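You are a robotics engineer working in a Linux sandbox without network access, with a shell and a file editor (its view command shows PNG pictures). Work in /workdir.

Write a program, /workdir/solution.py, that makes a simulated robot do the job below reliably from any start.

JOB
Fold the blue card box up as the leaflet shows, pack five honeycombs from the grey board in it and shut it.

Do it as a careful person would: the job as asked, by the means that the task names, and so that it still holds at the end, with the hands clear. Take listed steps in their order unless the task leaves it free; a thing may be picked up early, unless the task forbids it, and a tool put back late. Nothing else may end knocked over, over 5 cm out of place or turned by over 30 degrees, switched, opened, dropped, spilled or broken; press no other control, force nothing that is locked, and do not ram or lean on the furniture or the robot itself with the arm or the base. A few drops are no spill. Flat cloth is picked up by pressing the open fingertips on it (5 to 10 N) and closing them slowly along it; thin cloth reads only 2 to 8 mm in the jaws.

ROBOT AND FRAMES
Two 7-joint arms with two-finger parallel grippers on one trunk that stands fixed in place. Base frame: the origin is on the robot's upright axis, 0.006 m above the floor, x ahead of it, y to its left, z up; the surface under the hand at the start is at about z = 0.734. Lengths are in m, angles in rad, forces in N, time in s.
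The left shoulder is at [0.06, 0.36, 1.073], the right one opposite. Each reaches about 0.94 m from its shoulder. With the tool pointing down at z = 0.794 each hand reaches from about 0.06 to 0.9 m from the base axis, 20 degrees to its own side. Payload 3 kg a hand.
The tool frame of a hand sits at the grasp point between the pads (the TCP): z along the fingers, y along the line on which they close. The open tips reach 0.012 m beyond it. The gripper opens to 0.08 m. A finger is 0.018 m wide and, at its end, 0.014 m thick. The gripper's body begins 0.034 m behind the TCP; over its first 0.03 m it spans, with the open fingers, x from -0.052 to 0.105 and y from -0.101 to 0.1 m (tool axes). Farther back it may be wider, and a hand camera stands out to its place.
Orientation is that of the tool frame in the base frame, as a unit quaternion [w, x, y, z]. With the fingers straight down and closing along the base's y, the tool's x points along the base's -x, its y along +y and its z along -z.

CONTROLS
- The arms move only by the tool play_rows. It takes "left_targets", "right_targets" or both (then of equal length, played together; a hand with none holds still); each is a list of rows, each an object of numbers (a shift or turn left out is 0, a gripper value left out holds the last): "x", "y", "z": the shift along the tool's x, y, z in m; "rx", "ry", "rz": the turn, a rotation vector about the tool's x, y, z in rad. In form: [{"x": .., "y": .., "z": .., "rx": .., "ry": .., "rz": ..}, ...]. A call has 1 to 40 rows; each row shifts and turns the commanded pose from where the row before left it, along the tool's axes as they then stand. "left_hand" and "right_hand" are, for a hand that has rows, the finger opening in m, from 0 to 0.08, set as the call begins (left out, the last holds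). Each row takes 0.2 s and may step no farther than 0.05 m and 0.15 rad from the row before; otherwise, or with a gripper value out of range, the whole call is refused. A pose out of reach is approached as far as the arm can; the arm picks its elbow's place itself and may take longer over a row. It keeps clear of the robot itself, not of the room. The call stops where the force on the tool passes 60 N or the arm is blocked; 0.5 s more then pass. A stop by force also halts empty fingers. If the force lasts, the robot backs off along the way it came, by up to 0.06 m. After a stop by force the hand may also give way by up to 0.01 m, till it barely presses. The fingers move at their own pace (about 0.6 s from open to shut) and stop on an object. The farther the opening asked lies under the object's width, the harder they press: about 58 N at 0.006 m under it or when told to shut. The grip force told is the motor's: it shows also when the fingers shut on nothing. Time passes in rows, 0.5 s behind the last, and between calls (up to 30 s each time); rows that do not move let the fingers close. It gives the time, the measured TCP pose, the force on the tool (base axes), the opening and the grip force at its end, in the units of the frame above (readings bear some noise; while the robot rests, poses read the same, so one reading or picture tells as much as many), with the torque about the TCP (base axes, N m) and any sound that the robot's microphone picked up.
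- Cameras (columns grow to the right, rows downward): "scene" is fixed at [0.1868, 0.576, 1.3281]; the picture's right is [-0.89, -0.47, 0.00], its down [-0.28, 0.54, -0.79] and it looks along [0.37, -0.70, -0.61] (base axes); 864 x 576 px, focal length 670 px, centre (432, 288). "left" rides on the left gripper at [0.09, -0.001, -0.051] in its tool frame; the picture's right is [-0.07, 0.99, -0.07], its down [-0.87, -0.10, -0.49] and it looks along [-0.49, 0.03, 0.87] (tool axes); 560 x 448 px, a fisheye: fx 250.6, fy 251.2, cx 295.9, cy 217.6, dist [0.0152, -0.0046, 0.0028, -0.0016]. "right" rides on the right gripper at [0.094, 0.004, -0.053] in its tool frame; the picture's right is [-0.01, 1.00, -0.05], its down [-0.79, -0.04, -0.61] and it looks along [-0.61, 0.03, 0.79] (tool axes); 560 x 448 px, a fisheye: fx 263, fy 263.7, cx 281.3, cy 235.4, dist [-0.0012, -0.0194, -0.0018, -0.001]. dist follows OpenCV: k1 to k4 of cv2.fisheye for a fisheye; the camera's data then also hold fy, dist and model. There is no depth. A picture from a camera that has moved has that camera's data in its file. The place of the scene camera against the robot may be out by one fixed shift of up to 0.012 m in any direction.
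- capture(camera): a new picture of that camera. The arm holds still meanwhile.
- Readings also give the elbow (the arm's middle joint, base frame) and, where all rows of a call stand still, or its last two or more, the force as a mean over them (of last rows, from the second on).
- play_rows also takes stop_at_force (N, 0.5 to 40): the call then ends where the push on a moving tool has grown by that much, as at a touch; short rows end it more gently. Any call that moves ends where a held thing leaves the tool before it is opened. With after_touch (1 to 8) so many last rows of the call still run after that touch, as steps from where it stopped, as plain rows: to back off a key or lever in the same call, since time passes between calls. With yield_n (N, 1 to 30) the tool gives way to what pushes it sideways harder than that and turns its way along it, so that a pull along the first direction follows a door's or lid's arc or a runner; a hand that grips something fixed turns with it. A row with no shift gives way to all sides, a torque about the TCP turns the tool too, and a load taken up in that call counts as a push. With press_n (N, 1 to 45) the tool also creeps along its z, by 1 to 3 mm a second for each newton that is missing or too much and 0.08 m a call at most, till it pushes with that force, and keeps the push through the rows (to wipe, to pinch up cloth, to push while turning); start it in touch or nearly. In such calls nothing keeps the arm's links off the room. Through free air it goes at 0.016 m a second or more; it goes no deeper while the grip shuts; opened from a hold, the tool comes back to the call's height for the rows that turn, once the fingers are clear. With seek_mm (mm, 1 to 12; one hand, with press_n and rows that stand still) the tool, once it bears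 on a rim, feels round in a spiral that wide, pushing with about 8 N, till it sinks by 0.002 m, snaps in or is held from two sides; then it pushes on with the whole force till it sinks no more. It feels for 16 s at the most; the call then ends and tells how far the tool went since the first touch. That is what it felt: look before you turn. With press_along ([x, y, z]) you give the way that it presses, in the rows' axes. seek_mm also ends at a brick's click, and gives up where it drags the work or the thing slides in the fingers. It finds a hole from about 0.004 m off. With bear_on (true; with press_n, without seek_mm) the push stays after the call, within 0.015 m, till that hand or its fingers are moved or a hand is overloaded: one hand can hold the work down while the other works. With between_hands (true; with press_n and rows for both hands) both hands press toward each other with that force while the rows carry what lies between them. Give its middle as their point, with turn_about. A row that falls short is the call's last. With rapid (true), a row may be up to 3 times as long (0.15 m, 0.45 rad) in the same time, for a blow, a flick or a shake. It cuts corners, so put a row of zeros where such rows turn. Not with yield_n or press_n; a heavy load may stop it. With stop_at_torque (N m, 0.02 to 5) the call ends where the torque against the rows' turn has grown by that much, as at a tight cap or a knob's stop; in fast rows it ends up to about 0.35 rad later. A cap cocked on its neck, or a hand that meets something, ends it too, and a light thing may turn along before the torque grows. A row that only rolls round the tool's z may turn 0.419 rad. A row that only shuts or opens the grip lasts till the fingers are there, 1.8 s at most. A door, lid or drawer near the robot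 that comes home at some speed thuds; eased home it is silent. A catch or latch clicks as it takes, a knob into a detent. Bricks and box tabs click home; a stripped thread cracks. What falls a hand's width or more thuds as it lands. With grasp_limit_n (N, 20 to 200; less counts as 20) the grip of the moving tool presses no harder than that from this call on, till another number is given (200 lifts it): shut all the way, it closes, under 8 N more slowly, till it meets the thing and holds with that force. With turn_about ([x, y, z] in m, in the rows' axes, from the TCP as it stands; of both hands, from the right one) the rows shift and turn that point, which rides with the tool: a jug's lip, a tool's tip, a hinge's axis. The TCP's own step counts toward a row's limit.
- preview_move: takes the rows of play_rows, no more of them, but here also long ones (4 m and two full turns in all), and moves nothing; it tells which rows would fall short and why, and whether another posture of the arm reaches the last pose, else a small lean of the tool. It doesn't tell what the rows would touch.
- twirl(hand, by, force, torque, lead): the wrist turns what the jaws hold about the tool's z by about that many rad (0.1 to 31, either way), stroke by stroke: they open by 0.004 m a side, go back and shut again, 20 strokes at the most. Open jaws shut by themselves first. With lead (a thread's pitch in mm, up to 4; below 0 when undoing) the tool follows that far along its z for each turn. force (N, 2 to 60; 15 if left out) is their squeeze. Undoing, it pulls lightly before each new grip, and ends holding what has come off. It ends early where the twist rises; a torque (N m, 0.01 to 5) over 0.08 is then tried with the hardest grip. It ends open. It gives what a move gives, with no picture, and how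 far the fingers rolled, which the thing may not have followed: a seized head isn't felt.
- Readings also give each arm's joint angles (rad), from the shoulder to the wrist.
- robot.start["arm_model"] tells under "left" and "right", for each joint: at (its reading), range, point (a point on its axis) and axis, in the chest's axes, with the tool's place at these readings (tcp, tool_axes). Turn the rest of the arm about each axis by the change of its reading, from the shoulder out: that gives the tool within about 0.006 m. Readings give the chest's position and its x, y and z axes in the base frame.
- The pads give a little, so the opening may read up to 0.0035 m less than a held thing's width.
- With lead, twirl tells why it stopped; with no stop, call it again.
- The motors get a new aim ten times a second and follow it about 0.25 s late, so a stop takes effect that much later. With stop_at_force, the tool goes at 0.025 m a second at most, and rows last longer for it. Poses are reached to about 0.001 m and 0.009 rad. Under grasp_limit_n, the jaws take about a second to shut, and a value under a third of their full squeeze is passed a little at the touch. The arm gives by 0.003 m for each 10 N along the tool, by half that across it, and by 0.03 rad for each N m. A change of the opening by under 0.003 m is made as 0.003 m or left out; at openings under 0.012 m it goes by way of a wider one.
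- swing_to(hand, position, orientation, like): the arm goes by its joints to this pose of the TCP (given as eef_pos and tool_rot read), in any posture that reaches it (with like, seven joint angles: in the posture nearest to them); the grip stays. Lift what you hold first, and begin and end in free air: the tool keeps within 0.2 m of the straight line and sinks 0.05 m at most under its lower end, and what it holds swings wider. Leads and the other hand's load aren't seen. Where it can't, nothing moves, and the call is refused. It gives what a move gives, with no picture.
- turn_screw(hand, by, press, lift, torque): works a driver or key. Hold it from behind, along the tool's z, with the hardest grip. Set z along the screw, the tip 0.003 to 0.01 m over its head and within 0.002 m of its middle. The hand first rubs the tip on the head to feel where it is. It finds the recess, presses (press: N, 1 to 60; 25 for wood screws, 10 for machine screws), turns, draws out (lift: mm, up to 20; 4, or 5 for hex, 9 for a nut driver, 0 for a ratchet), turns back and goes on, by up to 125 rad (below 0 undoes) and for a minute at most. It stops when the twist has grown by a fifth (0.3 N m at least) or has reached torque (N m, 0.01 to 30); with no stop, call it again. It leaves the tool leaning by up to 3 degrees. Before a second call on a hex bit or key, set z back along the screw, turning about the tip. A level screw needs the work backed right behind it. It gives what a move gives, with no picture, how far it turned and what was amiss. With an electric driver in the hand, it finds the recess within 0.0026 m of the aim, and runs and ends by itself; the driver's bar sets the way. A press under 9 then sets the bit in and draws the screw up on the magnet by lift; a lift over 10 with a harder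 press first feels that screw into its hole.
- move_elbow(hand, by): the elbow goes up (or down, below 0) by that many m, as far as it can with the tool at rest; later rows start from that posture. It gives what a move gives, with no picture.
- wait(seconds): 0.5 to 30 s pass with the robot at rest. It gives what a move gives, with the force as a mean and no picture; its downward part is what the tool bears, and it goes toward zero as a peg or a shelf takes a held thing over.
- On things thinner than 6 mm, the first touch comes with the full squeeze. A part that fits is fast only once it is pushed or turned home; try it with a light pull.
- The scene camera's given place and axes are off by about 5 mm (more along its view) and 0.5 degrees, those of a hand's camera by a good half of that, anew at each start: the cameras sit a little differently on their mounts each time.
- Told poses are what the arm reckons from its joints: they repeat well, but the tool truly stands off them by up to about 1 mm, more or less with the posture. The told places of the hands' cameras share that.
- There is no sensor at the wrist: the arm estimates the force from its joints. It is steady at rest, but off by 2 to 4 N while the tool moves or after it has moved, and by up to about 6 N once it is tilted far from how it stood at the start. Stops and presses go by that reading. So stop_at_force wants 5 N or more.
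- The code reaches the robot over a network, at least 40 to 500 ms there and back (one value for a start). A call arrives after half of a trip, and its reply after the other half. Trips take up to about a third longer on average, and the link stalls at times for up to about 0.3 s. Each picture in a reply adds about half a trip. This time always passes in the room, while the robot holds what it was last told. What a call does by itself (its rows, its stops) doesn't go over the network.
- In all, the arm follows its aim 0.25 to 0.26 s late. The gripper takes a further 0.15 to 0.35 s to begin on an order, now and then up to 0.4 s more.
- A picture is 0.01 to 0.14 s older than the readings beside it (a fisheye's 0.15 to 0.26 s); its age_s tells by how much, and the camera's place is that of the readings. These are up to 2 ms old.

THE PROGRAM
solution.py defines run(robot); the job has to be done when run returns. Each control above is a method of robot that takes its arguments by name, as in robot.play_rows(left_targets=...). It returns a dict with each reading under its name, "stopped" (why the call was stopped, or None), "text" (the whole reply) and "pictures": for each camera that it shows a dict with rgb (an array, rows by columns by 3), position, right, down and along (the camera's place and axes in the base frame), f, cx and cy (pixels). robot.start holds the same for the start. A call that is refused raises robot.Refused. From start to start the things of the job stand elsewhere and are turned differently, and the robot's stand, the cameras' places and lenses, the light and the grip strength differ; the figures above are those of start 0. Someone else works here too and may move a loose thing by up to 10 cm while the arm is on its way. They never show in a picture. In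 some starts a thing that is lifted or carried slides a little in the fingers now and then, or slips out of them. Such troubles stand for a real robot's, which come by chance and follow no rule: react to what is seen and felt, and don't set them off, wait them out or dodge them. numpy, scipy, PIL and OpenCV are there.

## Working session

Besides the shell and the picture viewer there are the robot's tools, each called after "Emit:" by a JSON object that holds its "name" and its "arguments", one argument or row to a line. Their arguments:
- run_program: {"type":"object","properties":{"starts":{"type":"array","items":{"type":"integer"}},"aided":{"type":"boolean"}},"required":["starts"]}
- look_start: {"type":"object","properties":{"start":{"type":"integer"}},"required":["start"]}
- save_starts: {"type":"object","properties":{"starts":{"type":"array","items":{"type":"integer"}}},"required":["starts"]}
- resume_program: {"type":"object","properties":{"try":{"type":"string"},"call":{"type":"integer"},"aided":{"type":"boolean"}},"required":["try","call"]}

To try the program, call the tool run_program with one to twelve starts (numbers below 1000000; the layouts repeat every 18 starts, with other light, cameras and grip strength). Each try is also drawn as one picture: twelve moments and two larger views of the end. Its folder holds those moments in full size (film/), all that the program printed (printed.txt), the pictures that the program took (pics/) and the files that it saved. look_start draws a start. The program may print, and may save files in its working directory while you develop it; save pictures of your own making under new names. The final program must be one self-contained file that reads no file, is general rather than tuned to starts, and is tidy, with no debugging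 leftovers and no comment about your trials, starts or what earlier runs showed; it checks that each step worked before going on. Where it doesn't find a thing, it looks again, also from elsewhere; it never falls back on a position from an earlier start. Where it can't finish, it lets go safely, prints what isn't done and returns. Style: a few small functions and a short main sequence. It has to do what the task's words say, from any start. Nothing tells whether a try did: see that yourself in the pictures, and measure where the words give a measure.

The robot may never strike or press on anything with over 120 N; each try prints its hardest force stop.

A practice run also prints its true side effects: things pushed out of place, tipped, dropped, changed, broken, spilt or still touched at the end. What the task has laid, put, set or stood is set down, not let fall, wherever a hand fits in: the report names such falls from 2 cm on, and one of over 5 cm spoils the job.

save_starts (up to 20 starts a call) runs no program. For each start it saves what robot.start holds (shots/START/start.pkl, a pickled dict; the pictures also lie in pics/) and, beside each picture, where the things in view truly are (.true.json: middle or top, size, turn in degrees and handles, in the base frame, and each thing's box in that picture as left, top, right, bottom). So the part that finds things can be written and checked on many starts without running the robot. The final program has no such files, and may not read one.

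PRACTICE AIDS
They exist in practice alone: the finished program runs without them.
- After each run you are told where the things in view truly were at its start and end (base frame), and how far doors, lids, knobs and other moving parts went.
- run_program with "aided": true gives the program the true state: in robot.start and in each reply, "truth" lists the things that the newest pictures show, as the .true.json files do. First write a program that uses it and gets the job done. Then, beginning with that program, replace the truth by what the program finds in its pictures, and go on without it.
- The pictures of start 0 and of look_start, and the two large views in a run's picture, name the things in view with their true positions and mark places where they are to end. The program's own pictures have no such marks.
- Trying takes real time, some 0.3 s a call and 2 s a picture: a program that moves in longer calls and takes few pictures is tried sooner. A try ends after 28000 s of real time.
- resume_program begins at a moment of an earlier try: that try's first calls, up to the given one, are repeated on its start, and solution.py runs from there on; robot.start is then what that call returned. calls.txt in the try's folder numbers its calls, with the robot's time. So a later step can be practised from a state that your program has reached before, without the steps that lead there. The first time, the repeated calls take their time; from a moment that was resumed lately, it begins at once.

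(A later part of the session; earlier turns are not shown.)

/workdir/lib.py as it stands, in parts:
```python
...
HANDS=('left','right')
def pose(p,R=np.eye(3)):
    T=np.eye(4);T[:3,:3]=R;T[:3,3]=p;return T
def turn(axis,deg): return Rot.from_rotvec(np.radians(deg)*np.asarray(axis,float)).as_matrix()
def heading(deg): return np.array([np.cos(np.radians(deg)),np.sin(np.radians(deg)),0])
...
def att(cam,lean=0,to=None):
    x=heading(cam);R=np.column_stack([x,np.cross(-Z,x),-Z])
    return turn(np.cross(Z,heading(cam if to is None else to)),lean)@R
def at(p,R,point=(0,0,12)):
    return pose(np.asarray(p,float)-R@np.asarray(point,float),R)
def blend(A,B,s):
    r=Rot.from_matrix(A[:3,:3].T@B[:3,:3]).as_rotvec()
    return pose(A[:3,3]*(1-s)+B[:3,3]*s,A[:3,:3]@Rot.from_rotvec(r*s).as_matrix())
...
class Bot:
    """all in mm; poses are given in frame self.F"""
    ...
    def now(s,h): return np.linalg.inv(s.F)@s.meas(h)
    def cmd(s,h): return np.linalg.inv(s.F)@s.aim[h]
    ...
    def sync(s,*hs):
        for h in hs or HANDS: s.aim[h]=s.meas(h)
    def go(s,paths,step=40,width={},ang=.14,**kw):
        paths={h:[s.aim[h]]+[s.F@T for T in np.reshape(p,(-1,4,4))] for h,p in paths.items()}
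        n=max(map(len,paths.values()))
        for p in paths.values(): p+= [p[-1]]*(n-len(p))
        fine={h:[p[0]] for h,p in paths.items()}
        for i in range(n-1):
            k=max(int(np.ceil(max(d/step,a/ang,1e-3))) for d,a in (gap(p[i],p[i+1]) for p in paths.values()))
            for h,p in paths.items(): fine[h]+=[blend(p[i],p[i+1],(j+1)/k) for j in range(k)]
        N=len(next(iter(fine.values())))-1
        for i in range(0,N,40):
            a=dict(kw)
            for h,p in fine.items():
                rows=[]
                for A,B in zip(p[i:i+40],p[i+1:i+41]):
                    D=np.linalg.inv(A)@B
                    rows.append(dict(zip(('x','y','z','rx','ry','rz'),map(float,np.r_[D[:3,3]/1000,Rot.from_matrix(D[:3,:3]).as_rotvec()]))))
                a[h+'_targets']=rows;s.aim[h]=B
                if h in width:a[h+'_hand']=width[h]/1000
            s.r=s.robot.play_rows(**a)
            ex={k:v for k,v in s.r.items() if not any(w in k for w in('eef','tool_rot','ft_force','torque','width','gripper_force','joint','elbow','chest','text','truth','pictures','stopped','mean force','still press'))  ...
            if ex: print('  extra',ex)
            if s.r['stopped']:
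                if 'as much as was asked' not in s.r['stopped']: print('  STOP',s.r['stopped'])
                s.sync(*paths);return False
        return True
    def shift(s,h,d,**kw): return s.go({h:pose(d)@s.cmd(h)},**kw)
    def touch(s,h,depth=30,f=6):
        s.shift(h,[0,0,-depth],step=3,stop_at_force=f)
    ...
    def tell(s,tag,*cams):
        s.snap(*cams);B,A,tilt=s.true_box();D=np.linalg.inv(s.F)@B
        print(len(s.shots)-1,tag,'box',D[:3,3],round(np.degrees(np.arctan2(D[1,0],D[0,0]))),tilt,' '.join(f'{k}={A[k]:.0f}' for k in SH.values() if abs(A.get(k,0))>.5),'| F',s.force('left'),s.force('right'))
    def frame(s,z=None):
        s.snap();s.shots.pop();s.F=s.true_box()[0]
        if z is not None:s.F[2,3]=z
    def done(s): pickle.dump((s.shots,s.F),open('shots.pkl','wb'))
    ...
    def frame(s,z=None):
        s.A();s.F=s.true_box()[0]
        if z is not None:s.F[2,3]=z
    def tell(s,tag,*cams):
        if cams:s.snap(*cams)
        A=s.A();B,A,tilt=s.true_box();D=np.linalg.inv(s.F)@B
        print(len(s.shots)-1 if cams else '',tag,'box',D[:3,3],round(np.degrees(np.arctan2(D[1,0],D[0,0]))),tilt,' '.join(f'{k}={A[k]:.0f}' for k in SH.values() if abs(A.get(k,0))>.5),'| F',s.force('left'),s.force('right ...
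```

Emit:
{"name": "run_program", "arguments": {
  "starts": [7,11,12,35,53,29],
  "aided": true
}}

```text
start 7: the program ran to its end; ended at 42 s after 14 calls; force stops 0; side effects: cake box is still touched; picture: runs/012_start7/film.png
truly, at the start (base frame, m): blue card box middle [0.548, 0.087, 0.738], turned -98.0 degrees; honeycomb middle [0.594, -0.185, 0.764], turned -106.0 degrees; blue card box inside top [0.549, 0.087, 0.74], turned -98.0 degrees; honeycomb middle [0.64, -0.232, 0.764], turned -148.0 degrees; honeycomb middle [0.591, -0.26, 0.764], turned -140.0 degrees; honeycomb middle [0.563, -0.137, 0.764], turned -118.0 degrees; honeycomb middle [0.626, -0.103, 0.764], turned -133.0 degrees; blue card box front wall middle [0.449, 0.101, 0.738], turned to -0.0 degrees (shut 90.0, open 0.0); blue card box wall top middle [0.424, 0.104, 0.738], turned to -0.0 degrees (shut 90.0, open 0.0); blue card box inner wall middle [0.399, 0.108, 0.738], turned to 0.0 degrees (shut 90.0, open 0.0); blue card box right front ear middle [0.433, -0.002, 0.738], turned to -0.0 degrees (shut 90.0, open 0.0); blue card box right side middle [0.534, -0.016, 0.738], turned to 0.0 degrees (shut 90.0, open 0.0); blue card box left front ear middle [0.461, 0.204, 0.738], turned to -0.0 degrees (shut 90.0, open 0.0); blue card box left side middle [0.562, 0.19, 0.738], turned to 0.0 degrees (shut 90.0, open 0.0); blue card box back wall middle [0.646, 0.074, 0.738], turned to -0.0 degrees (shut 90.0, open 0.0); blue card box right back ear middle [0.631, -0.029, 0.738], turned to 0.0 degrees (shut 90.0, open 0.0)
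truly, at the end (base frame, m): blue card box middle [0.549, 0.088, 0.738], turned -98.0 degrees; honeycomb middle [0.594, -0.185, 0.764], turned -106.0 degrees; blue card box inside top [0.551, 0.088, 0.74], turned -98.0 degrees; honeycomb middle [0.64, -0.232, 0.764], turned -148.0 degrees; honeycomb middle [0.591, -0.26, 0.764], turned -140.0 degrees; honeycomb middle [0.563, -0.137, 0.764], turned -118.0 degrees; honeycomb middle [0.626, -0.103, 0.764], turned -133.0 degrees; blue card box left side middle [0.561, 0.174, 0.76], turned to 75.5 degrees (shut 90.0, open 0.0); blue card box right side middle [0.535, -0.015, 0.738], turned to 0.0 degrees (shut 90.0, open 0.0); blue card box back wall middle [0.647, 0.075, 0.738], turned to 0.0 degrees (shut 90.0, open 0.0); blue card box front wall middle [0.451, 0.101, 0.738], turned to 0.0 degrees (shut 90.0, open 0.0); blue card box left back ear middle [0.658, 0.161, 0.76], turned to 0.0 degrees (shut 90.0, open 0.0); blue card box left front ear middle [0.46, 0.188, 0.76], turned to 0.0 degrees (shut 90.0, open 0.0); blue card box right back ear middle [0.633, -0.028, 0.738], turned to 0.0 degrees (shut 90.0, open 0.0); blue card box right front ear middle [0.434, -0.001, 0.738], turned to -0.0 degrees (shut 90.0, open 0.0); blue card box wall top middle [0.425, 0.105, 0.738], turned to -0.0 degrees (shut 90.0, open 0.0)
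truly, parts that move: blue card box front wall turns from 90 (shut) to 0 (open) degrees: -0 at the start, -0 to -0 on the way, 0 at the end; blue card box wall top turns from 90 (shut) to 0 (open) degrees: -0 at the start, -0 to -0 on the way, -0 at the end; blue card box inner wall turns from 90 (shut) to 0 (open) degrees: 0 at the start, 0 to 0 on the way, 0 at the end; blue card box right front ear turns from 90 (shut) to 0 (open) degrees: -0 at the start, -0 to -0 on the way, -0 at the end; blue card box right side turns from 90 (shut) to 0 (open) degrees: 0 at the start, 0 to 0 on the way, 0 at the end; blue card box left front ear turns from 90 (shut) to 0 (open) degrees: -0 at the start, -0 to -0 on the way, 0 at the end; blue card box left side turns from 90 (shut) to 0 (open) degrees: 0 at the start, 0 to 127.9 on the way, 75.5 at the end; blue card box back wall turns from 90 (shut) to 0 (open) degrees: -0 at the start, -0 to -0 on the way, 0 at the end
62.8 [-8.2 -2.5  9.1] 28.6 126.2 [-4.3 -0.6  0.9] 63.5 127.1 [-3.9 -0.3  0.3] 75.5

start 11: the program ran to its end; ended at 43 s after 14 calls; force stops 0; side effects: cake box is still touched; picture: runs/012_start11/film.png
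truly, at the start (base frame, m): blue card box middle [0.438, 0.039, 0.744], turned -85.0 degrees; honeycomb middle [0.52, -0.158, 0.771], turned -161.0 degrees; blue card box inside top [0.44, 0.039, 0.746], turned -85.0 degrees; honeycomb middle [0.473, -0.211, 0.771], turned -80.0 degrees; honeycomb middle [0.615, -0.244, 0.771], turned -127.0 degrees; honeycomb middle [0.526, -0.228, 0.771], turned -164.0 degrees; honeycomb middle [0.57, -0.295, 0.771], turned 159.0 degrees; blue card box left back ear middle [0.528, 0.15, 0.744], turned to 0.0 degrees (shut 90.0, open 0.0); blue card box back wall middle [0.537, 0.047, 0.744], turned to -0.0 degrees (shut 90.0, open 0.0); blue card box left lid wing middle [0.626, 0.148, 0.744], turned to 0.0 degrees (shut 90.0, open 0.0); blue card box lid middle [0.631, 0.054, 0.744], turned to 0.0 degrees (shut 90.0, open 0.0); blue card box left side middle [0.43, 0.142, 0.744], turned to 0.0 degrees (shut 90.0, open 0.0); blue card box right back ear middle [0.545, -0.057, 0.744], turned to 0.0 degrees (shut 90.0, open 0.0); blue card box right lid wing middle [0.641, -0.039, 0.744], turned to 0.0 degrees (shut 90.0, open 0.0); blue card box lid flap middle [0.72, 0.061, 0.744], turned to 0.0 degrees (shut 90.0, open 0.0); blue card box right side middle [0.447, -0.065, 0.744], turned to 0.0 degrees (shut 90.0, open 0.0)
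truly, at the end (base frame, m): blue card box middle [0.439, 0.039, 0.744], turned -85.0 degrees; honeycomb middle [0.52, -0.158, 0.771], turned -161.0 degrees; blue card box inside top [0.441, 0.039, 0.746], turned -85.0 degrees; honeycomb middle [0.473, -0.211, 0.771], turned -80.0 degrees; honeycomb middle [0.615, -0.244, 0.771], turned -127.0 degrees; honeycomb middle [0.526, -0.228, 0.771], turned -164.0 degrees; honeycomb middle [0.57, -0.295, 0.771], turned 159.0 degrees; blue card box left side middle [0.432, 0.127, 0.766], turned to 73.3 degrees (shut 90.0, open 0.0); blue card box right side middle [0.448, -0.065, 0.744], turned to 0.0 degrees (shut 90.0, open 0.0); blue card box back wall middle [0.538, 0.047, 0.744], turned to 0.0 degrees (shut 90.0, open 0.0); blue card box front wall middle [0.34, 0.031, 0.744], turned to 0.0 degrees (shut 90.0, open 0.0); blue card box left front ear middle [0.331, 0.118, 0.766], turned to 0.0 degrees (shut 90.0, open 0.0); blue card box left back ear middle [0.53, 0.135, 0.766], turned to 0.0 degrees (shut 90.0, open 0.0); blue card box right back ear middle [0.546, -0.056, 0.744], turned to 0.0 degrees (shut 90.0, open 0.0); blue card box right front ear middle [0.347, -0.073, 0.744], turned to -0.0 degrees (shut 90.0, open 0.0); blue card box wall top middle [0.315, 0.029, 0.744], turned to -0.0 degrees (shut 90.0, open 0.0)
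truly, parts that move: blue card box left back ear turns from 90 (shut) to 0 (open) degrees: 0 at the start, 0 to 0 on the way, 0 at the end; blue card box back wall turns from 90 (shut) to 0 (open) degrees: -0 at the start, -0 to -0 on the way, 0 at the end; blue card box left lid wing turns from 90 (shut) to 0 (open) degrees: 0 at the start, 0 to 0 on the way, 0 at the end; blue card box lid turns from 90 (shut) to 0 (open) degrees: 0 at the start, 0 to 0 on the way, 0 at the end; blue card box left side turns from 90 (shut) to 0 (open) degrees: 0 at the start, 0 to 124.6 on the way, 73.3 at the end; blue card box right back ear turns from 90 (shut) to 0 (open) degrees: 0 at the start, 0 to 0 on the way, 0 at the end; blue card box right lid wing turns from 90 (shut) to 0 (open) degrees: 0 at the start, 0 to 0 on the way, 0 at the end; blue card box lid flap turns from 90 (shut) to 0 (open) degrees: 0 at the start, 0 to 0 on the way, 0 at the end
61.2 [-9.9 -4.   9.9] 28.1 124.6 [-6.6  1.2 -1. ] 62.9 124.1 [-5.3  1.1 -0.5] 73.3

start 12: the program ran to its end; ended at 45 s after 14 calls; force stops 0; side effects: cake box is still touched; picture: runs/012_start12/film.png
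truly, at the start (base frame, m): blue card box middle [0.539, 0.004, 0.749], turned -115.0 degrees; honeycomb middle [0.541, -0.218, 0.775], turned -80.0 degrees; blue card box inside top [0.54, 0.003, 0.75], turned -115.0 degrees; honeycomb middle [0.614, -0.287, 0.775], turned -58.0 degrees; honeycomb middle [0.494, -0.35, 0.775], turned -166.0 degrees; honeycomb middle [0.505, -0.298, 0.775], turned -133.0 degrees; honeycomb middle [0.459, -0.284, 0.775], turned 2.0 degrees; blue card box back wall middle [0.629, -0.039, 0.749], turned to -0.0 degrees (shut 90.0, open 0.0); blue card box left back ear middle [0.673, 0.055, 0.749], turned to 0.0 degrees (shut 90.0, open 0.0); blue card box lid middle [0.713, -0.079, 0.749], turned to 0.0 degrees (shut 90.0, open 0.0); blue card box right back ear middle [0.583, -0.133, 0.749], turned to 0.0 degrees (shut 90.0, open 0.0); blue card box left side middle [0.584, 0.098, 0.749], turned to 0.0 degrees (shut 90.0, open 0.0); blue card box left lid wing middle [0.756, 0.004, 0.749], turned to 0.0 degrees (shut 90.0, open 0.0); blue card box right side middle [0.494, -0.09, 0.749], turned to 0.0 degrees (shut 90.0, open 0.0); blue card box right lid wing middle [0.676, -0.166, 0.749], turned to 0.0 degrees (shut 90.0, open 0.0); blue card box front wall middle [0.449, 0.046, 0.749], turned to -0.0 degrees (shut 90.0, open 0.0)
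truly, at the end (base frame, m): blue card box middle [0.543, 0.005, 0.749], turned -116.0 degrees; honeycomb middle [0.541, -0.218, 0.775], turned -80.0 degrees; blue card box inside top [0.545, 0.004, 0.75], turned -116.0 degrees; honeycomb middle [0.614, -0.287, 0.775], turned -58.0 degrees; honeycomb middle [0.494, -0.35, 0.775], turned -166.0 degrees; honeycomb middle [0.505, -0.298, 0.775], turned -133.0 degrees; honeycomb middle [0.459, -0.284, 0.775], turned 2.0 degrees; blue card box left side middle [0.581, 0.083, 0.771], turned to 75.8 degrees (shut 90.0, open 0.0); blue card box right side middle [0.498, -0.089, 0.749], turned to 0.0 degrees (shut 90.0, open 0.0); blue card box left front ear middle [0.489, 0.127, 0.77], turned to 0.0 degrees (shut 90.0, open 0.0); blue card box back wall middle [0.633, -0.038, 0.749], turned to 0.0 degrees (shut 90.0, open 0.0); blue card box front wall middle [0.454, 0.048, 0.749], turned to 0.0 degrees (shut 90.0, open 0.0); blue card box left back ear middle [0.67, 0.04, 0.77], turned to 0.0 degrees (shut 90.0, open 0.0); blue card box right back ear middle [0.587, -0.132, 0.749], turned to 0.0 degrees (shut 90.0, open 0.0); blue card box right front ear middle [0.407, -0.045, 0.749], turned to 0.0 degrees (shut 90.0, open 0.0); blue card box wall top middle [0.431, 0.059, 0.749], turned to -0.0 degrees (shut 90.0, open 0.0)
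truly, parts that move: blue card box back wall turns from 90 (shut) to 0 (open) degrees: -0 at the start, -0 to -0 on the way, 0 at the end; blue card box left back ear turns from 90 (shut) to 0 (open) degrees: 0 at the start, 0 to 0 on the way, 0 at the end; blue card box lid turns from 90 (shut) to 0 (open) degrees: 0 at the start, 0 to 0 on the way, 0 at the end; blue card box right back ear turns from 90 (shut) to 0 (open) degrees: 0 at the start, 0 to 0 on the way, 0 at the end; blue card box left side turns from 90 (shut) to 0 (open) degrees: 0 at the start, 0 to 128.2 on the way, 75.8 at the end; blue card box left lid wing turns from 90 (shut) to 0 (open) degrees: 0 at the start, 0 to 0 on the way, 0 at the end; blue card box right side turns from 90 (shut) to 0 (open) degrees: 0 at the start, 0 to 0 on the way, 0 at the end; blue card box right lid wing turns from 90 (shut) to 0 (open) degrees: 0 at the start, 0 to 0 on the way, 0 at the end
64.5 [-8.8 -0.1  6.7] 29.9 126.5 [-6.3  2.7 -1.4] 64.0 128.2 [-5.8  0.7 -0.6] 75.8

start 35: the program ran to its end; ended at 45 s after 14 calls; force stops 0; side effects: cake box is still touched; picture: runs/012_start35/film.png
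truly, at the start (base frame, m): blue card box middle [0.546, 0.086, 0.743], turned -101.0 degrees; honeycomb middle [0.446, -0.258, 0.768], turned -116.0 degrees; blue card box inside top [0.547, 0.085, 0.744], turned -101.0 degrees; honeycomb middle [0.572, -0.174, 0.768], turned 22.0 degrees; honeycomb middle [0.502, -0.131, 0.768], turned 139.0 degrees; honeycomb middle [0.412, -0.213, 0.768], turned -94.0 degrees; honeycomb middle [0.495, -0.211, 0.768], turned -136.0 degrees; blue card box left side middle [0.565, 0.188, 0.743], turned to 0.0 degrees (shut 90.0, open 0.0); blue card box left front ear middle [0.465, 0.207, 0.743], turned to -0.0 degrees (shut 90.0, open 0.0); blue card box left back ear middle [0.662, 0.169, 0.743], turned to 0.0 degrees (shut 90.0, open 0.0); blue card box front wall middle [0.448, 0.104, 0.743], turned to -0.0 degrees (shut 90.0, open 0.0); blue card box back wall middle [0.643, 0.067, 0.743], turned to -0.0 degrees (shut 90.0, open 0.0); blue card box wall top middle [0.423, 0.109, 0.743], turned to -0.0 degrees (shut 90.0, open 0.0); blue card box inner wall middle [0.398, 0.113, 0.743], turned to 0.0 degrees (shut 90.0, open 0.0); blue card box right side middle [0.526, -0.017, 0.743], turned to 0.0 degrees (shut 90.0, open 0.0); blue card box left lid wing middle [0.756, 0.142, 0.743], turned to 0.0 degrees (shut 90.0, open 0.0)
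truly, at the end (base frame, m): blue card box middle [0.547, 0.086, 0.743], turned -100.0 degrees; honeycomb middle [0.446, -0.258, 0.768], turned -116.0 degrees; blue card box inside top [0.548, 0.086, 0.744], turned -100.0 degrees; honeycomb middle [0.572, -0.174, 0.768], turned 22.0 degrees; honeycomb middle [0.502, -0.131, 0.768], turned 139.0 degrees; honeycomb middle [0.412, -0.213, 0.768], turned -94.0 degrees; honeycomb middle [0.495, -0.211, 0.768], turned -136.0 degrees; blue card box left side middle [0.563, 0.173, 0.764], turned to 73.2 degrees (shut 90.0, open 0.0); blue card box right side middle [0.528, -0.016, 0.743], turned to 0.0 degrees (shut 90.0, open 0.0); blue card box back wall middle [0.644, 0.068, 0.743], turned to 0.0 degrees (shut 90.0, open 0.0); blue card box front wall middle [0.449, 0.104, 0.743], turned to 0.0 degrees (shut 90.0, open 0.0); blue card box left back ear middle [0.66, 0.155, 0.764], turned to 0.0 degrees (shut 90.0, open 0.0); blue card box left front ear middle [0.463, 0.191, 0.764], turned to 0.0 degrees (shut 90.0, open 0.0); blue card box right back ear middle [0.625, -0.034, 0.743], turned to 0.0 degrees (shut 90.0, open 0.0); blue card box right front ear middle [0.428, 0.002, 0.743], turned to -0.0 degrees (shut 90.0, open 0.0); blue card box wall top middle [0.424, 0.109, 0.743], turned to -0.0 degrees (shut 90.0, open 0.0)
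truly, parts that move: blue card box left side turns from 90 (shut) to 0 (open) degrees: 0 at the start, 0 to 123.9 on the way, 73.2 at the end; blue card box left front ear turns from 90 (shut) to 0 (open) degrees: -0 at the start, -0 to -0 on the way, 0 at the end; blue card box left back ear turns from 90 (shut) to 0 (open) degrees: 0 at the start, 0 to 0 on the way, 0 at the end; blue card box front wall turns from 90 (shut) to 0 (open) degrees: -0 at the start, -0 to -0 on the way, 0 at the end; blue card box back wall turns from 90 (shut) to 0 (open) degrees: -0 at the start, -0 to -0 on the way, 0 at the end; blue card box wall top turns from 90 (shut) to 0 (open) degrees: -0 at the start, -0 to -0 on the way, -0 at the end; blue card box inner wall turns from 90 (shut) to 0 (open) degrees: 0 at the start, 0 to 0 on the way, 0 at the end; blue card box right side turns from 90 (shut) to 0 (open) degrees: 0 at the start, 0 to 0 on the way, 0 at the end
60.7 [-6.9 -4.   7.1] 27.7 122.7 [-5.6 -0.8 -0.4] 62.8 123.5 [-5.7  1.   1.8] 73.2

start 53: the program ran to its end; ended at 39 s after 14 calls; force stops 0; side effects: cake box is still touched; picture: runs/012_start53/film.png
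truly, at the start (base frame, m): blue card box middle [0.546, 0.086, 0.743], turned -101.0 degrees; honeycomb middle [0.446, -0.258, 0.768], turned -116.0 degrees; blue card box inside top [0.547, 0.085, 0.744], turned -101.0 degrees; honeycomb middle [0.572, -0.174, 0.768], turned 22.0 degrees; honeycomb middle [0.502, -0.131, 0.768], turned 139.0 degrees; honeycomb middle [0.412, -0.213, 0.768], turned -94.0 degrees; honeycomb middle [0.495, -0.211, 0.768], turned -136.0 degrees; grey board middle [0.492, -0.194, 0.75], turned -54.0 degrees; blue card box left back ear middle [0.662, 0.169, 0.743], turned to 0.0 degrees (shut 90.0, open 0.0); blue card box back wall middle [0.643, 0.067, 0.743], turned to -0.0 degrees (shut 90.0, open 0.0); blue card box left lid wing middle [0.756, 0.142, 0.743], turned to 0.0 degrees (shut 90.0, open 0.0); blue card box left side middle [0.565, 0.188, 0.743], turned to 0.0 degrees (shut 90.0, open 0.0); blue card box lid middle [0.736, 0.05, 0.743], turned to 0.0 degrees (shut 90.0, open 0.0); blue card box right back ear middle [0.623, -0.035, 0.743], turned to 0.0 degrees (shut 90.0, open 0.0); blue card box right lid wing middle [0.721, -0.043, 0.743], turned to 0.0 degrees (shut 90.0, open 0.0); blue card box lid flap middle [0.823, 0.033, 0.743], turned to 0.0 degrees (shut 90.0, open 0.0)
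truly, at the end (base frame, m): blue card box middle [0.55, 0.087, 0.743], turned -101.0 degrees; honeycomb middle [0.446, -0.258, 0.768], turned -116.0 degrees; blue card box inside top [0.552, 0.086, 0.744], turned -101.0 degrees; honeycomb middle [0.572, -0.174, 0.768], turned 22.0 degrees; honeycomb middle [0.502, -0.131, 0.768], turned 139.0 degrees; honeycomb middle [0.412, -0.213, 0.768], turned -94.0 degrees; honeycomb middle [0.495, -0.211, 0.768], turned -136.0 degrees; blue card box left side middle [0.566, 0.173, 0.765], turned to 75.2 degrees (shut 90.0, open 0.0); blue card box right side middle [0.531, -0.016, 0.743], turned to 0.0 degrees (shut 90.0, open 0.0); blue card box front wall middle [0.453, 0.105, 0.743], turned to 0.0 degrees (shut 90.0, open 0.0); blue card box back wall middle [0.648, 0.068, 0.743], turned to 0.0 degrees (shut 90.0, open 0.0); blue card box left front ear middle [0.466, 0.191, 0.764], turned to 0.0 degrees (shut 90.0, open 0.0); blue card box left back ear middle [0.663, 0.154, 0.764], turned to 0.0 degrees (shut 90.0, open 0.0); blue card box right back ear middle [0.628, -0.034, 0.743], turned to 0.0 degrees (shut 90.0, open 0.0); blue card box right front ear middle [0.431, 0.003, 0.743], turned to 0.0 degrees (shut 90.0, open 0.0); blue card box wall top middle [0.427, 0.11, 0.743], turned to -0.0 degrees (shut 90.0, open 0.0)
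truly, parts that move: blue card box left back ear turns from 90 (shut) to 0 (open) degrees: 0 at the start, 0 to 0 on the way, 0 at the end; blue card box back wall turns from 90 (shut) to 0 (open) degrees: -0 at the start, -0 to -0 on the way, 0 at the end; blue card box left lid wing turns from 90 (shut) to 0 (open) degrees: 0 at the start, 0 to 0 on the way, 0 at the end; blue card box left side turns from 90 (shut) to 0 (open) degrees: 0 at the start, 0 to 127.4 on the way, 75.2 at the end; blue card box lid turns from 90 (shut) to 0 (open) degrees: 0 at the start, 0 to 0 on the way, 0 at the end; blue card box right back ear turns from 90 (shut) to 0 (open) degrees: 0 at the start, 0 to 0 on the way, 0 at the end; blue card box right lid wing turns from 90 (shut) to 0 (open) degrees: 0 at the start, 0 to 0 on the way, 0 at the end; blue card box lid flap turns from 90 (shut) to 0 (open) degrees: 0 at the start, 0 to 0 on the way, 0 at the end
62.3 [-6.7 -1.6  6.7] 28.4 126.5 [-6.4 -0.4 -0.9] 62.9 127.4 [-5.7  0.8 -0.2] 75.2

start 29: the program ran to its end; ended at 41 s after 14 calls; force stops 0; side effects: cake box is still touched; picture: runs/012_start29/film.png
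truly, at the start (base frame, m): blue card box middle [0.438, 0.039, 0.744], turned -85.0 degrees; honeycomb middle [0.52, -0.158, 0.771], turned -161.0 degrees; blue card box inside top [0.44, 0.039, 0.746], turned -85.0 degrees; honeycomb middle [0.473, -0.211, 0.771], turned -80.0 degrees; honeycomb middle [0.615, -0.244, 0.771], turned -127.0 degrees; honeycomb middle [0.526, -0.228, 0.771], turned -164.0 degrees; honeycomb middle [0.57, -0.295, 0.771], turned 159.0 degrees; blue card box back wall middle [0.537, 0.047, 0.744], turned to -0.0 degrees (shut 90.0, open 0.0); blue card box left side middle [0.43, 0.142, 0.744], turned to 0.0 degrees (shut 90.0, open 0.0); blue card box left back ear middle [0.528, 0.15, 0.744], turned to 0.0 degrees (shut 90.0, open 0.0); blue card box right side middle [0.447, -0.065, 0.744], turned to 0.0 degrees (shut 90.0, open 0.0); blue card box right back ear middle [0.545, -0.057, 0.744], turned to 0.0 degrees (shut 90.0, open 0.0); blue card box front wall middle [0.339, 0.031, 0.744], turned to -0.0 degrees (shut 90.0, open 0.0); blue card box lid middle [0.631, 0.054, 0.744], turned to 0.0 degrees (shut 90.0, open 0.0); blue card box wall top middle [0.313, 0.028, 0.744], turned to -0.0 degrees (shut 90.0, open 0.0); blue card box left lid wing middle [0.626, 0.148, 0.744], turned to 0.0 degrees (shut 90.0, open 0.0)
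truly, at the end (base frame, m): blue card box middle [0.44, 0.039, 0.744], turned -85.0 degrees; honeycomb middle [0.52, -0.158, 0.771], turned -161.0 degrees; blue card box inside top [0.442, 0.039, 0.746], turned -85.0 degrees; honeycomb middle [0.473, -0.211, 0.771], turned -80.0 degrees; honeycomb middle [0.615, -0.244, 0.771], turned -127.0 degrees; honeycomb middle [0.526, -0.228, 0.771], turned -164.0 degrees; honeycomb middle [0.57, -0.295, 0.771], turned 159.0 degrees; blue card box left side middle [0.433, 0.127, 0.766], turned to 73.2 degrees (shut 90.0, open 0.0); blue card box right side middle [0.449, -0.065, 0.744], turned to 0.0 degrees (shut 90.0, open 0.0); blue card box front wall middle [0.341, 0.031, 0.744], turned to 0.0 degrees (shut 90.0, open 0.0); blue card box back wall middle [0.539, 0.048, 0.744], turned to 0.0 degrees (shut 90.0, open 0.0); blue card box left front ear middle [0.331, 0.118, 0.766], turned to 0.0 degrees (shut 90.0, open 0.0); blue card box left back ear middle [0.531, 0.135, 0.766], turned to 0.0 degrees (shut 90.0, open 0.0); blue card box right back ear middle [0.547, -0.056, 0.744], turned to 0.0 degrees (shut 90.0, open 0.0); blue card box right front ear middle [0.347, -0.073, 0.744], turned to 0.0 degrees (shut 90.0, open 0.0); blue card box wall top middle [0.315, 0.029, 0.744], turned to -0.0 degrees (shut 90.0, open 0.0)
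truly, parts that move: blue card box back wall turns from 90 (shut) to 0 (open) degrees: -0 at the start, -0 to -0 on the way, 0 at the end; blue card box left side turns from 90 (shut) to 0 (open) degrees: 0 at the start, 0 to 124.7 on the way, 73.2 at the end; blue card box left back ear turns from 90 (shut) to 0 (open) degrees: 0 at the start, 0 to 0 on the way, 0 at the end; blue card box right side turns from 90 (shut) to 0 (open) degrees: 0 at the start, 0 to 0 on the way, 0 at the end; blue card box right back ear turns from 90 (shut) to 0 (open) degrees: 0 at the start, 0 to 0 on the way, 0 at the end; blue card box front wall turns from 90 (shut) to 0 (open) degrees: -0 at the start, -0 to -0 on the way, 0 at the end; blue card box lid turns from 90 (shut) to 0 (open) degrees: 0 at the start, 0 to 0 on the way, 0 at the end; blue card box wall top turns from 90 (shut) to 0 (open) degrees: -0 at the start, -0 to -0 on the way, -0 at the end
62.4 [-10.4  -1.4   9.6] 28.1 124.3 [-6.2 -0.5  0. ] 61.9 124.6 [-5.2  1.3  0. ] 73.2
```

```bash
cd /workdir
cat >> lib.py <<'E'
    def hold(s,h,n=15):
        d=np.array([60,360*(1 if h=='left' else -1),0])-s.aim[h][:3,3]*[1,1,0];d=.3*d/np.linalg.norm(d)-Z
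        d=s.aim[h][:3,:3].T@d/np.linalg.norm(d)
        s.go({h:[s.cmd(h)]*4},press_n=n,bear_on=True,press_along=list(map(float,d)));s.sync(h)
    def wait(s,t): s.r=s.robot.wait(seconds=t)
    def dev(s,h): return s.now(h)[:3,3]-s.cmd(h)[:3,3]
E
cat > steps.py <<'E'
from lib import *
H={-1:'left',1:'right'}
def out(s): return 270+90*s
def pin(b,s,n=28,p=(40,0)):
    h=H[s];R=att(out(s),12)
    b.go({h:[at([s*p[0],p[1],75],R),at([s*p[0],p[1],12],R)]},width={h:0},step=25)
    b.touch(h);b.hold(h,n);b.tell('pin');b.frame(b.F[2,3])
def unpin(b,s):
    h=H[s]
    b.shift(h,[0,0,20],step=8);print('unpin dev',b.dev(h));b.sync(h)
    b.go({h:[pose([0,0,55])@b.cmd(h),at([s*130,0,80],att(out(s),10))]})
def side(b,s):
    h=H[s];P=np.array([0,14*s,12.]);Q=np.array([-9,0,12.])
    def arc(a):
        k=np.interp(a,[65,105],[0,1]);r=np.interp(a,[55,90],[41,34]);c,n=heading(a)[:2]
        return at([s*(81.5+r*c),0,r*n],att(270+90*s*k,np.interp(a,[10,60],[0,15]),out(s)),P*(1-k)+Q*k)
    b.go({h:[pose([10*s,0,75])@arc(0),pose([10*s,0,10])@arc(0)]},width={h:0})
    b.touch(h);b.F[2,3]+=b.now(h)[2,3]-12
    b.go({h:[pose([10*s,0,0])@arc(0),arc(0)]},step=3)
    b.go({h:[arc(a) for a in range(5,126,5)]},step=5);b.tell('side');b.wait(6)
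    b.go({h:[at([s*100,0,36],att(out(s),15),Q),at([s*105,0,75],att(out(s),12),Q)]},step=12);b.tell('free')
def ear(b,s,e):
    h=H[s];R=att(out(s),8)
    def arc(a,z=22):
        c,n=heading(a)[:2];return at([s*(87-36*n),e*(73.3+36*c),z],R)
    b.go({h:[arc(-45,75),arc(-45)]},step=25)
    b.go({h:[arc(a) for a in range(-30,121,15)]},step=10);b.tell('ear');b.wait(4)
    b.go({h:[arc(100),arc(80,30),arc(80,75)]},step=15);b.tell('free')
E
cat > solution.py <<'E'
import sys;sys.path.insert(0,'/workdir')
from steps import *
def run(robot):
    b=Bot(robot);b.frame()
    RL,RR=att(180,8),att(360,8)
    A={'left':at([-50,180,12],RL),'right':at([50,-40,12],RR)}
    b.go({h:[pose([0,0,100])@A[h],A[h]] for h in HANDS},width={'left':0,'right':0})
    b.touch('left');b.touch('right');b.sync()
    A={h:pose([0,0,-5])@b.now(h) for h in HANDS}
    G=np.linalg.inv(b.F)@pose([450,130,b.F[2,3]],turn(Z,-90))
    b.go({h:[blend(np.eye(4),G,k)@A[h] for k in np.linspace(0,1,10)] for h in HANDS},step=12)
    b.F=b.F@G;b.tell('slid');b.frame()
    b.go({h:[pose([0,0,80])@b.cmd(h),at([s*130,0,80],att(out(s),10))] for s,h in H.items()})
    pin(b,1);side(b,-1);unpin(b,1)
    pin(b,-1);side(b,1);ear(b,1,1);ear(b,1,-1);unpin(b,-1)
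    pin(b,1);ear(b,-1,1);ear(b,-1,-1)
    b.go({'left':at([-130,-50,150],att(180,10))})
    b.tell('end','left','scene')
    b.done()
E
```

```text
(no output)
```

Emit:
{"name": "run_program", "arguments": {
  "starts": [11],
  "aided": true
}}

```text
start 11: the program ran to its end; ended at 132 s after 49 calls; force stops 3, the hardest at 76 N; side effects: cake box is still touched; picture: runs/013_start11/film.png
truly, at the start (base frame, m): blue card box middle [0.438, 0.039, 0.744], turned -85.0 degrees; honeycomb middle [0.52, -0.158, 0.771], turned -161.0 degrees; blue card box inside top [0.44, 0.039, 0.746], turned -85.0 degrees; honeycomb middle [0.473, -0.211, 0.771], turned -80.0 degrees; honeycomb middle [0.615, -0.244, 0.771], turned -127.0 degrees; honeycomb middle [0.526, -0.228, 0.771], turned -164.0 degrees; honeycomb middle [0.57, -0.295, 0.771], turned 159.0 degrees; blue card box left back ear middle [0.528, 0.15, 0.744], turned to 0.0 degrees (shut 90.0, open 0.0); blue card box back wall middle [0.537, 0.047, 0.744], turned to -0.0 degrees (shut 90.0, open 0.0); blue card box left lid wing middle [0.626, 0.148, 0.744], turned to 0.0 degrees (shut 90.0, open 0.0); blue card box lid middle [0.631, 0.054, 0.744], turned to 0.0 degrees (shut 90.0, open 0.0); blue card box left side middle [0.43, 0.142, 0.744], turned to 0.0 degrees (shut 90.0, open 0.0); blue card box right back ear middle [0.545, -0.057, 0.744], turned to 0.0 degrees (shut 90.0, open 0.0); blue card box right lid wing middle [0.641, -0.039, 0.744], turned to 0.0 degrees (shut 90.0, open 0.0); blue card box lid flap middle [0.72, 0.061, 0.744], turned to 0.0 degrees (shut 90.0, open 0.0); blue card box right side middle [0.447, -0.065, 0.744], turned to 0.0 degrees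 (shut 90.0, open 0.0)
truly, at the end (base frame, m): blue card box middle [0.463, 0.032, 0.744], turned -75.0 degrees; honeycomb middle [0.52, -0.158, 0.771], turned -161.0 degrees; blue card box inside top [0.464, 0.033, 0.746], turned -75.0 degrees; honeycomb middle [0.473, -0.211, 0.771], turned -80.0 degrees; honeycomb middle [0.615, -0.244, 0.771], turned -127.0 degrees; honeycomb middle [0.526, -0.228, 0.771], turned -164.0 degrees; honeycomb middle [0.57, -0.295, 0.771], turned 159.0 degrees; blue card box right side middle [0.485, -0.053, 0.766], turned to 73.5 degrees (shut 90.0, open 0.0); blue card box front wall middle [0.367, 0.007, 0.744], turned to 0.2 degrees (shut 90.0, open 0.0); blue card box right front ear middle [0.388, -0.061, 0.771], turned to 36.7 degrees (shut 90.0, open 0.0); blue card box wall top middle [0.342, 0.001, 0.744], turned to 0.3 degrees (shut 90.0, open 0.0); blue card box right back ear middle [0.553, -0.01, 0.773], turned to 81.9 degrees (shut 90.0, open 0.0); blue card box left side middle [0.441, 0.117, 0.766], turned to 73.4 degrees (shut 90.0, open 0.0); blue card box inner wall middle [0.317, -0.006, 0.745], turned to -0.0 degrees (shut 90.0, open 0.0); blue card box left front ear middle [0.342, 0.092, 0.766], turned to 0.0 degrees (shut 90.0, open 0.0); blue card box back wall middle [0.559, 0.057, 0.744], turned to -0.0 degrees (shut 90.0, open 0.0)
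truly, parts that move: blue card box left back ear turns from 90 (shut) to 0 (open) degrees: 0 at the start, 0 to 85.9 on the way, 44.9 at the end; blue card box back wall turns from 90 (shut) to 0 (open) degrees: -0 at the start, -5.9 to 0.2 on the way, -0 at the end; blue card box left lid wing turns from 90 (shut) to 0 (open) degrees: 0 at the start, 0 to 0.1 on the way, 0.1 at the end; blue card box lid turns from 90 (shut) to 0 (open) degrees: 0 at the start, -0.2 to 0 on the way, -0.1 at the end; blue card box left side turns from 90 (shut) to 0 (open) degrees: 0 at the start, 0 to 125.7 on the way, 73.4 at the end; blue card box right back ear turns from 90 (shut) to 0 (open) degrees: 0 at the start, 0 to 142.6 on the way, 81.9 at the end; blue card box right lid wing turns from 90 (shut) to 0 (open) degrees: 0 at the start, 0 to 0 on the way, 0 at the end; blue card box lid flap turns from 90 (shut) to 0 (open) degrees: 0 at the start, 0 to 0.2 on the way, 0.2 at the end
 1.5]
  extra {'stops so far': '1, the hardest at 60 N'}
  extra {'stops so far': '1, the hardest at 60 N'}
  extra {'stops so far': '1, the hardest at 60 N'}
  extra {'stops so far': '1, the hardest at 60 N'}
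 side box [-1.   0.1 -0.4] 0 0 LS=73 RS=126 | F [-1.5 -0.4 29.7] [4.5 2.9 3.6]
  extra {'stops so far': '1, the hardest at 60 N'}
 free box [-1.   0.1 -0.4] 0 0 LS=73 RS=74 | F [-1.1 -0.3 29.6] [ 0.7 -1.1 -0.1]
  extra {'stops so far': '1, the hardest at 60 N'}
  extra {'stops so far': '1, the hardest at 60 N'}
 ear box [-4.5 -5.6 -0.4] -2 0 LS=73 RS=70 RBE=143 | F [-6.2 -6.2 31.1] [0.2 1.5 1.3]
  extra {'stops so far': '1, the hardest at 60 N'}
 free box [-4.5 -5.6 -0.4] -2 0 LS=73 RS=68 RBE=82 | F [-4.9 -5.2 30.2] [ 1.7  1.1 -1.3]
  extra {'stops so far': '1, the hardest at 60 N'}
  extra {'stops so far': '2, the hardest at 60 N'}
  STOP stopped in row 9 (left hand): the force on the tool passed its limit at 60 N (the readings are from after the stop); the commanded pose is now the measured one
 ear box [-11.5   6.   -0.4] -1 0 LS=73 RS=88 RFE=73 | F [0.8 0.4 2. ] [ 1.1 -1.   0.7]
  extra {'stops so far': '2, the hardest at 60 N'}
 free box [-18.1  22.7  -0.4] 2 0 LS=73 RS=74 RFE=42 | F [-1.6 -0.9  0.4] [ 1.1  0.5 -0.9]
  extra {'stops so far': '2, the hardest at 60 N'}
unpin dev [-6.6  2.5  0. ]
  extra {'stops so far': '2, the hardest at 60 N'}
  extra {'stops so far': '2, the hardest at 60 N'}
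  extra {'stops so far': '2, the hardest at 60 N'}
  extra {'stops so far': '2, the hardest at 60 N'}
 pin box [-18.1  22.7  -0.4] 2 0 LS=73 RS=75 RBE=82 RFE=40 | F [-0.3  0.4  0.8] [-0.6 -2.6 30.7]
  extra {'stops so far': '2, the hardest at 60 N'}
  extra {'stops so far': '2, the hardest at 60 N'}
 ear box [  2.9 -17.5   1.6] 7 1 LS=94 RS=72 BW=-6 FW=2 LBE=69 RBE=82 RFE=39 | F [-35.4  35.6   5.6] [ 16.7 -27.2  37.7]
  extra {'stops so far': '3, the hardest at 76 N'}
 free box [  8.1 -24.2  -0.4] 9 0 RS=74 FW=1 LBE=45 RBE=82 RFE=37 | F [ 0.5  0.5 -1.3] [-0.2  0.4  2.5]
  extra {'stops so far': '3, the hardest at 76 N'}
  extra {'stops so far': '3, the hardest at 76 N'}
 ear box [32.  -1.9 -0.4] 7 0 LS=78 RS=74 LBE=45 RBE=82 RFE=37 | F [-0.2 -1.8  0. ] [ 1.2 -0.7  0.8]
  extra {'stops so far': '3, the hardest at 76 N'}
 free box [35.  -2.3 -0.4] 8 0 LS=73 RS=74 RBE=82 RFE=37 | F [ 0.3  0.3 -0.6] [ 0.4  1.5 -0.1]
  extra {'stops so far': '3, the hardest at 76 N'}
1 end box [35.  -2.3 -0.4] 8 0 LS=73 RS=74 RBE=82 RFE=37 | F [-0.3  0.9  0.6] [-0.3  0.2 -0.4]
```

```bash
cd /workdir; grep -v extra runs/013_start11/printed.txt | head -9; sed -i "s/'mean force','still press'/'mean force','still press','stops so far'/" lib.py
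```

```text
  STOP stopped in row 4 (right hand): the force on the tool passed its limit at 60 N (the readings are from after the stop); the commanded pose is now the measured one
 slid box [81. -8.  0.] 5 0  | F [ 0.8 -0.4  0.6] [ 0.1  3.3 -1.2]
 pin box [-0.  0.  0.] 0 0  | F [-0.  -0.1 -1. ] [-1.5 -1.  30.2]
 side box [-0.   0.  -0.7] 0 0 LS=126 | F [-5.1  1.6  2.5] [-0.8 -0.3 27.9]
 free box [ 1.  -0.1 -0.7] 0 0 LS=73 | F [ 0.   0.1 -0.5] [-1.7  0.7 26.7]
unpin dev [  2.1  -3.4 -14.1]
 pin box [ 1.8 -2.2 -0.7] 0 0 LS=73 | F [-1.3 -0.3 29.5] [-0.8  1.4  1.5]
 side box [-1.   0.1 -0.4] 0 0 LS=73 RS=126 | F [-1.5 -0.4 29.7] [4.5 2.9 3.6]
 free box [-1.   0.1 -0.4] 0 0 LS=73 RS=74 | F [-1.1 -0.3 29.6] [ 0.7 -1.1 -0.1]
```

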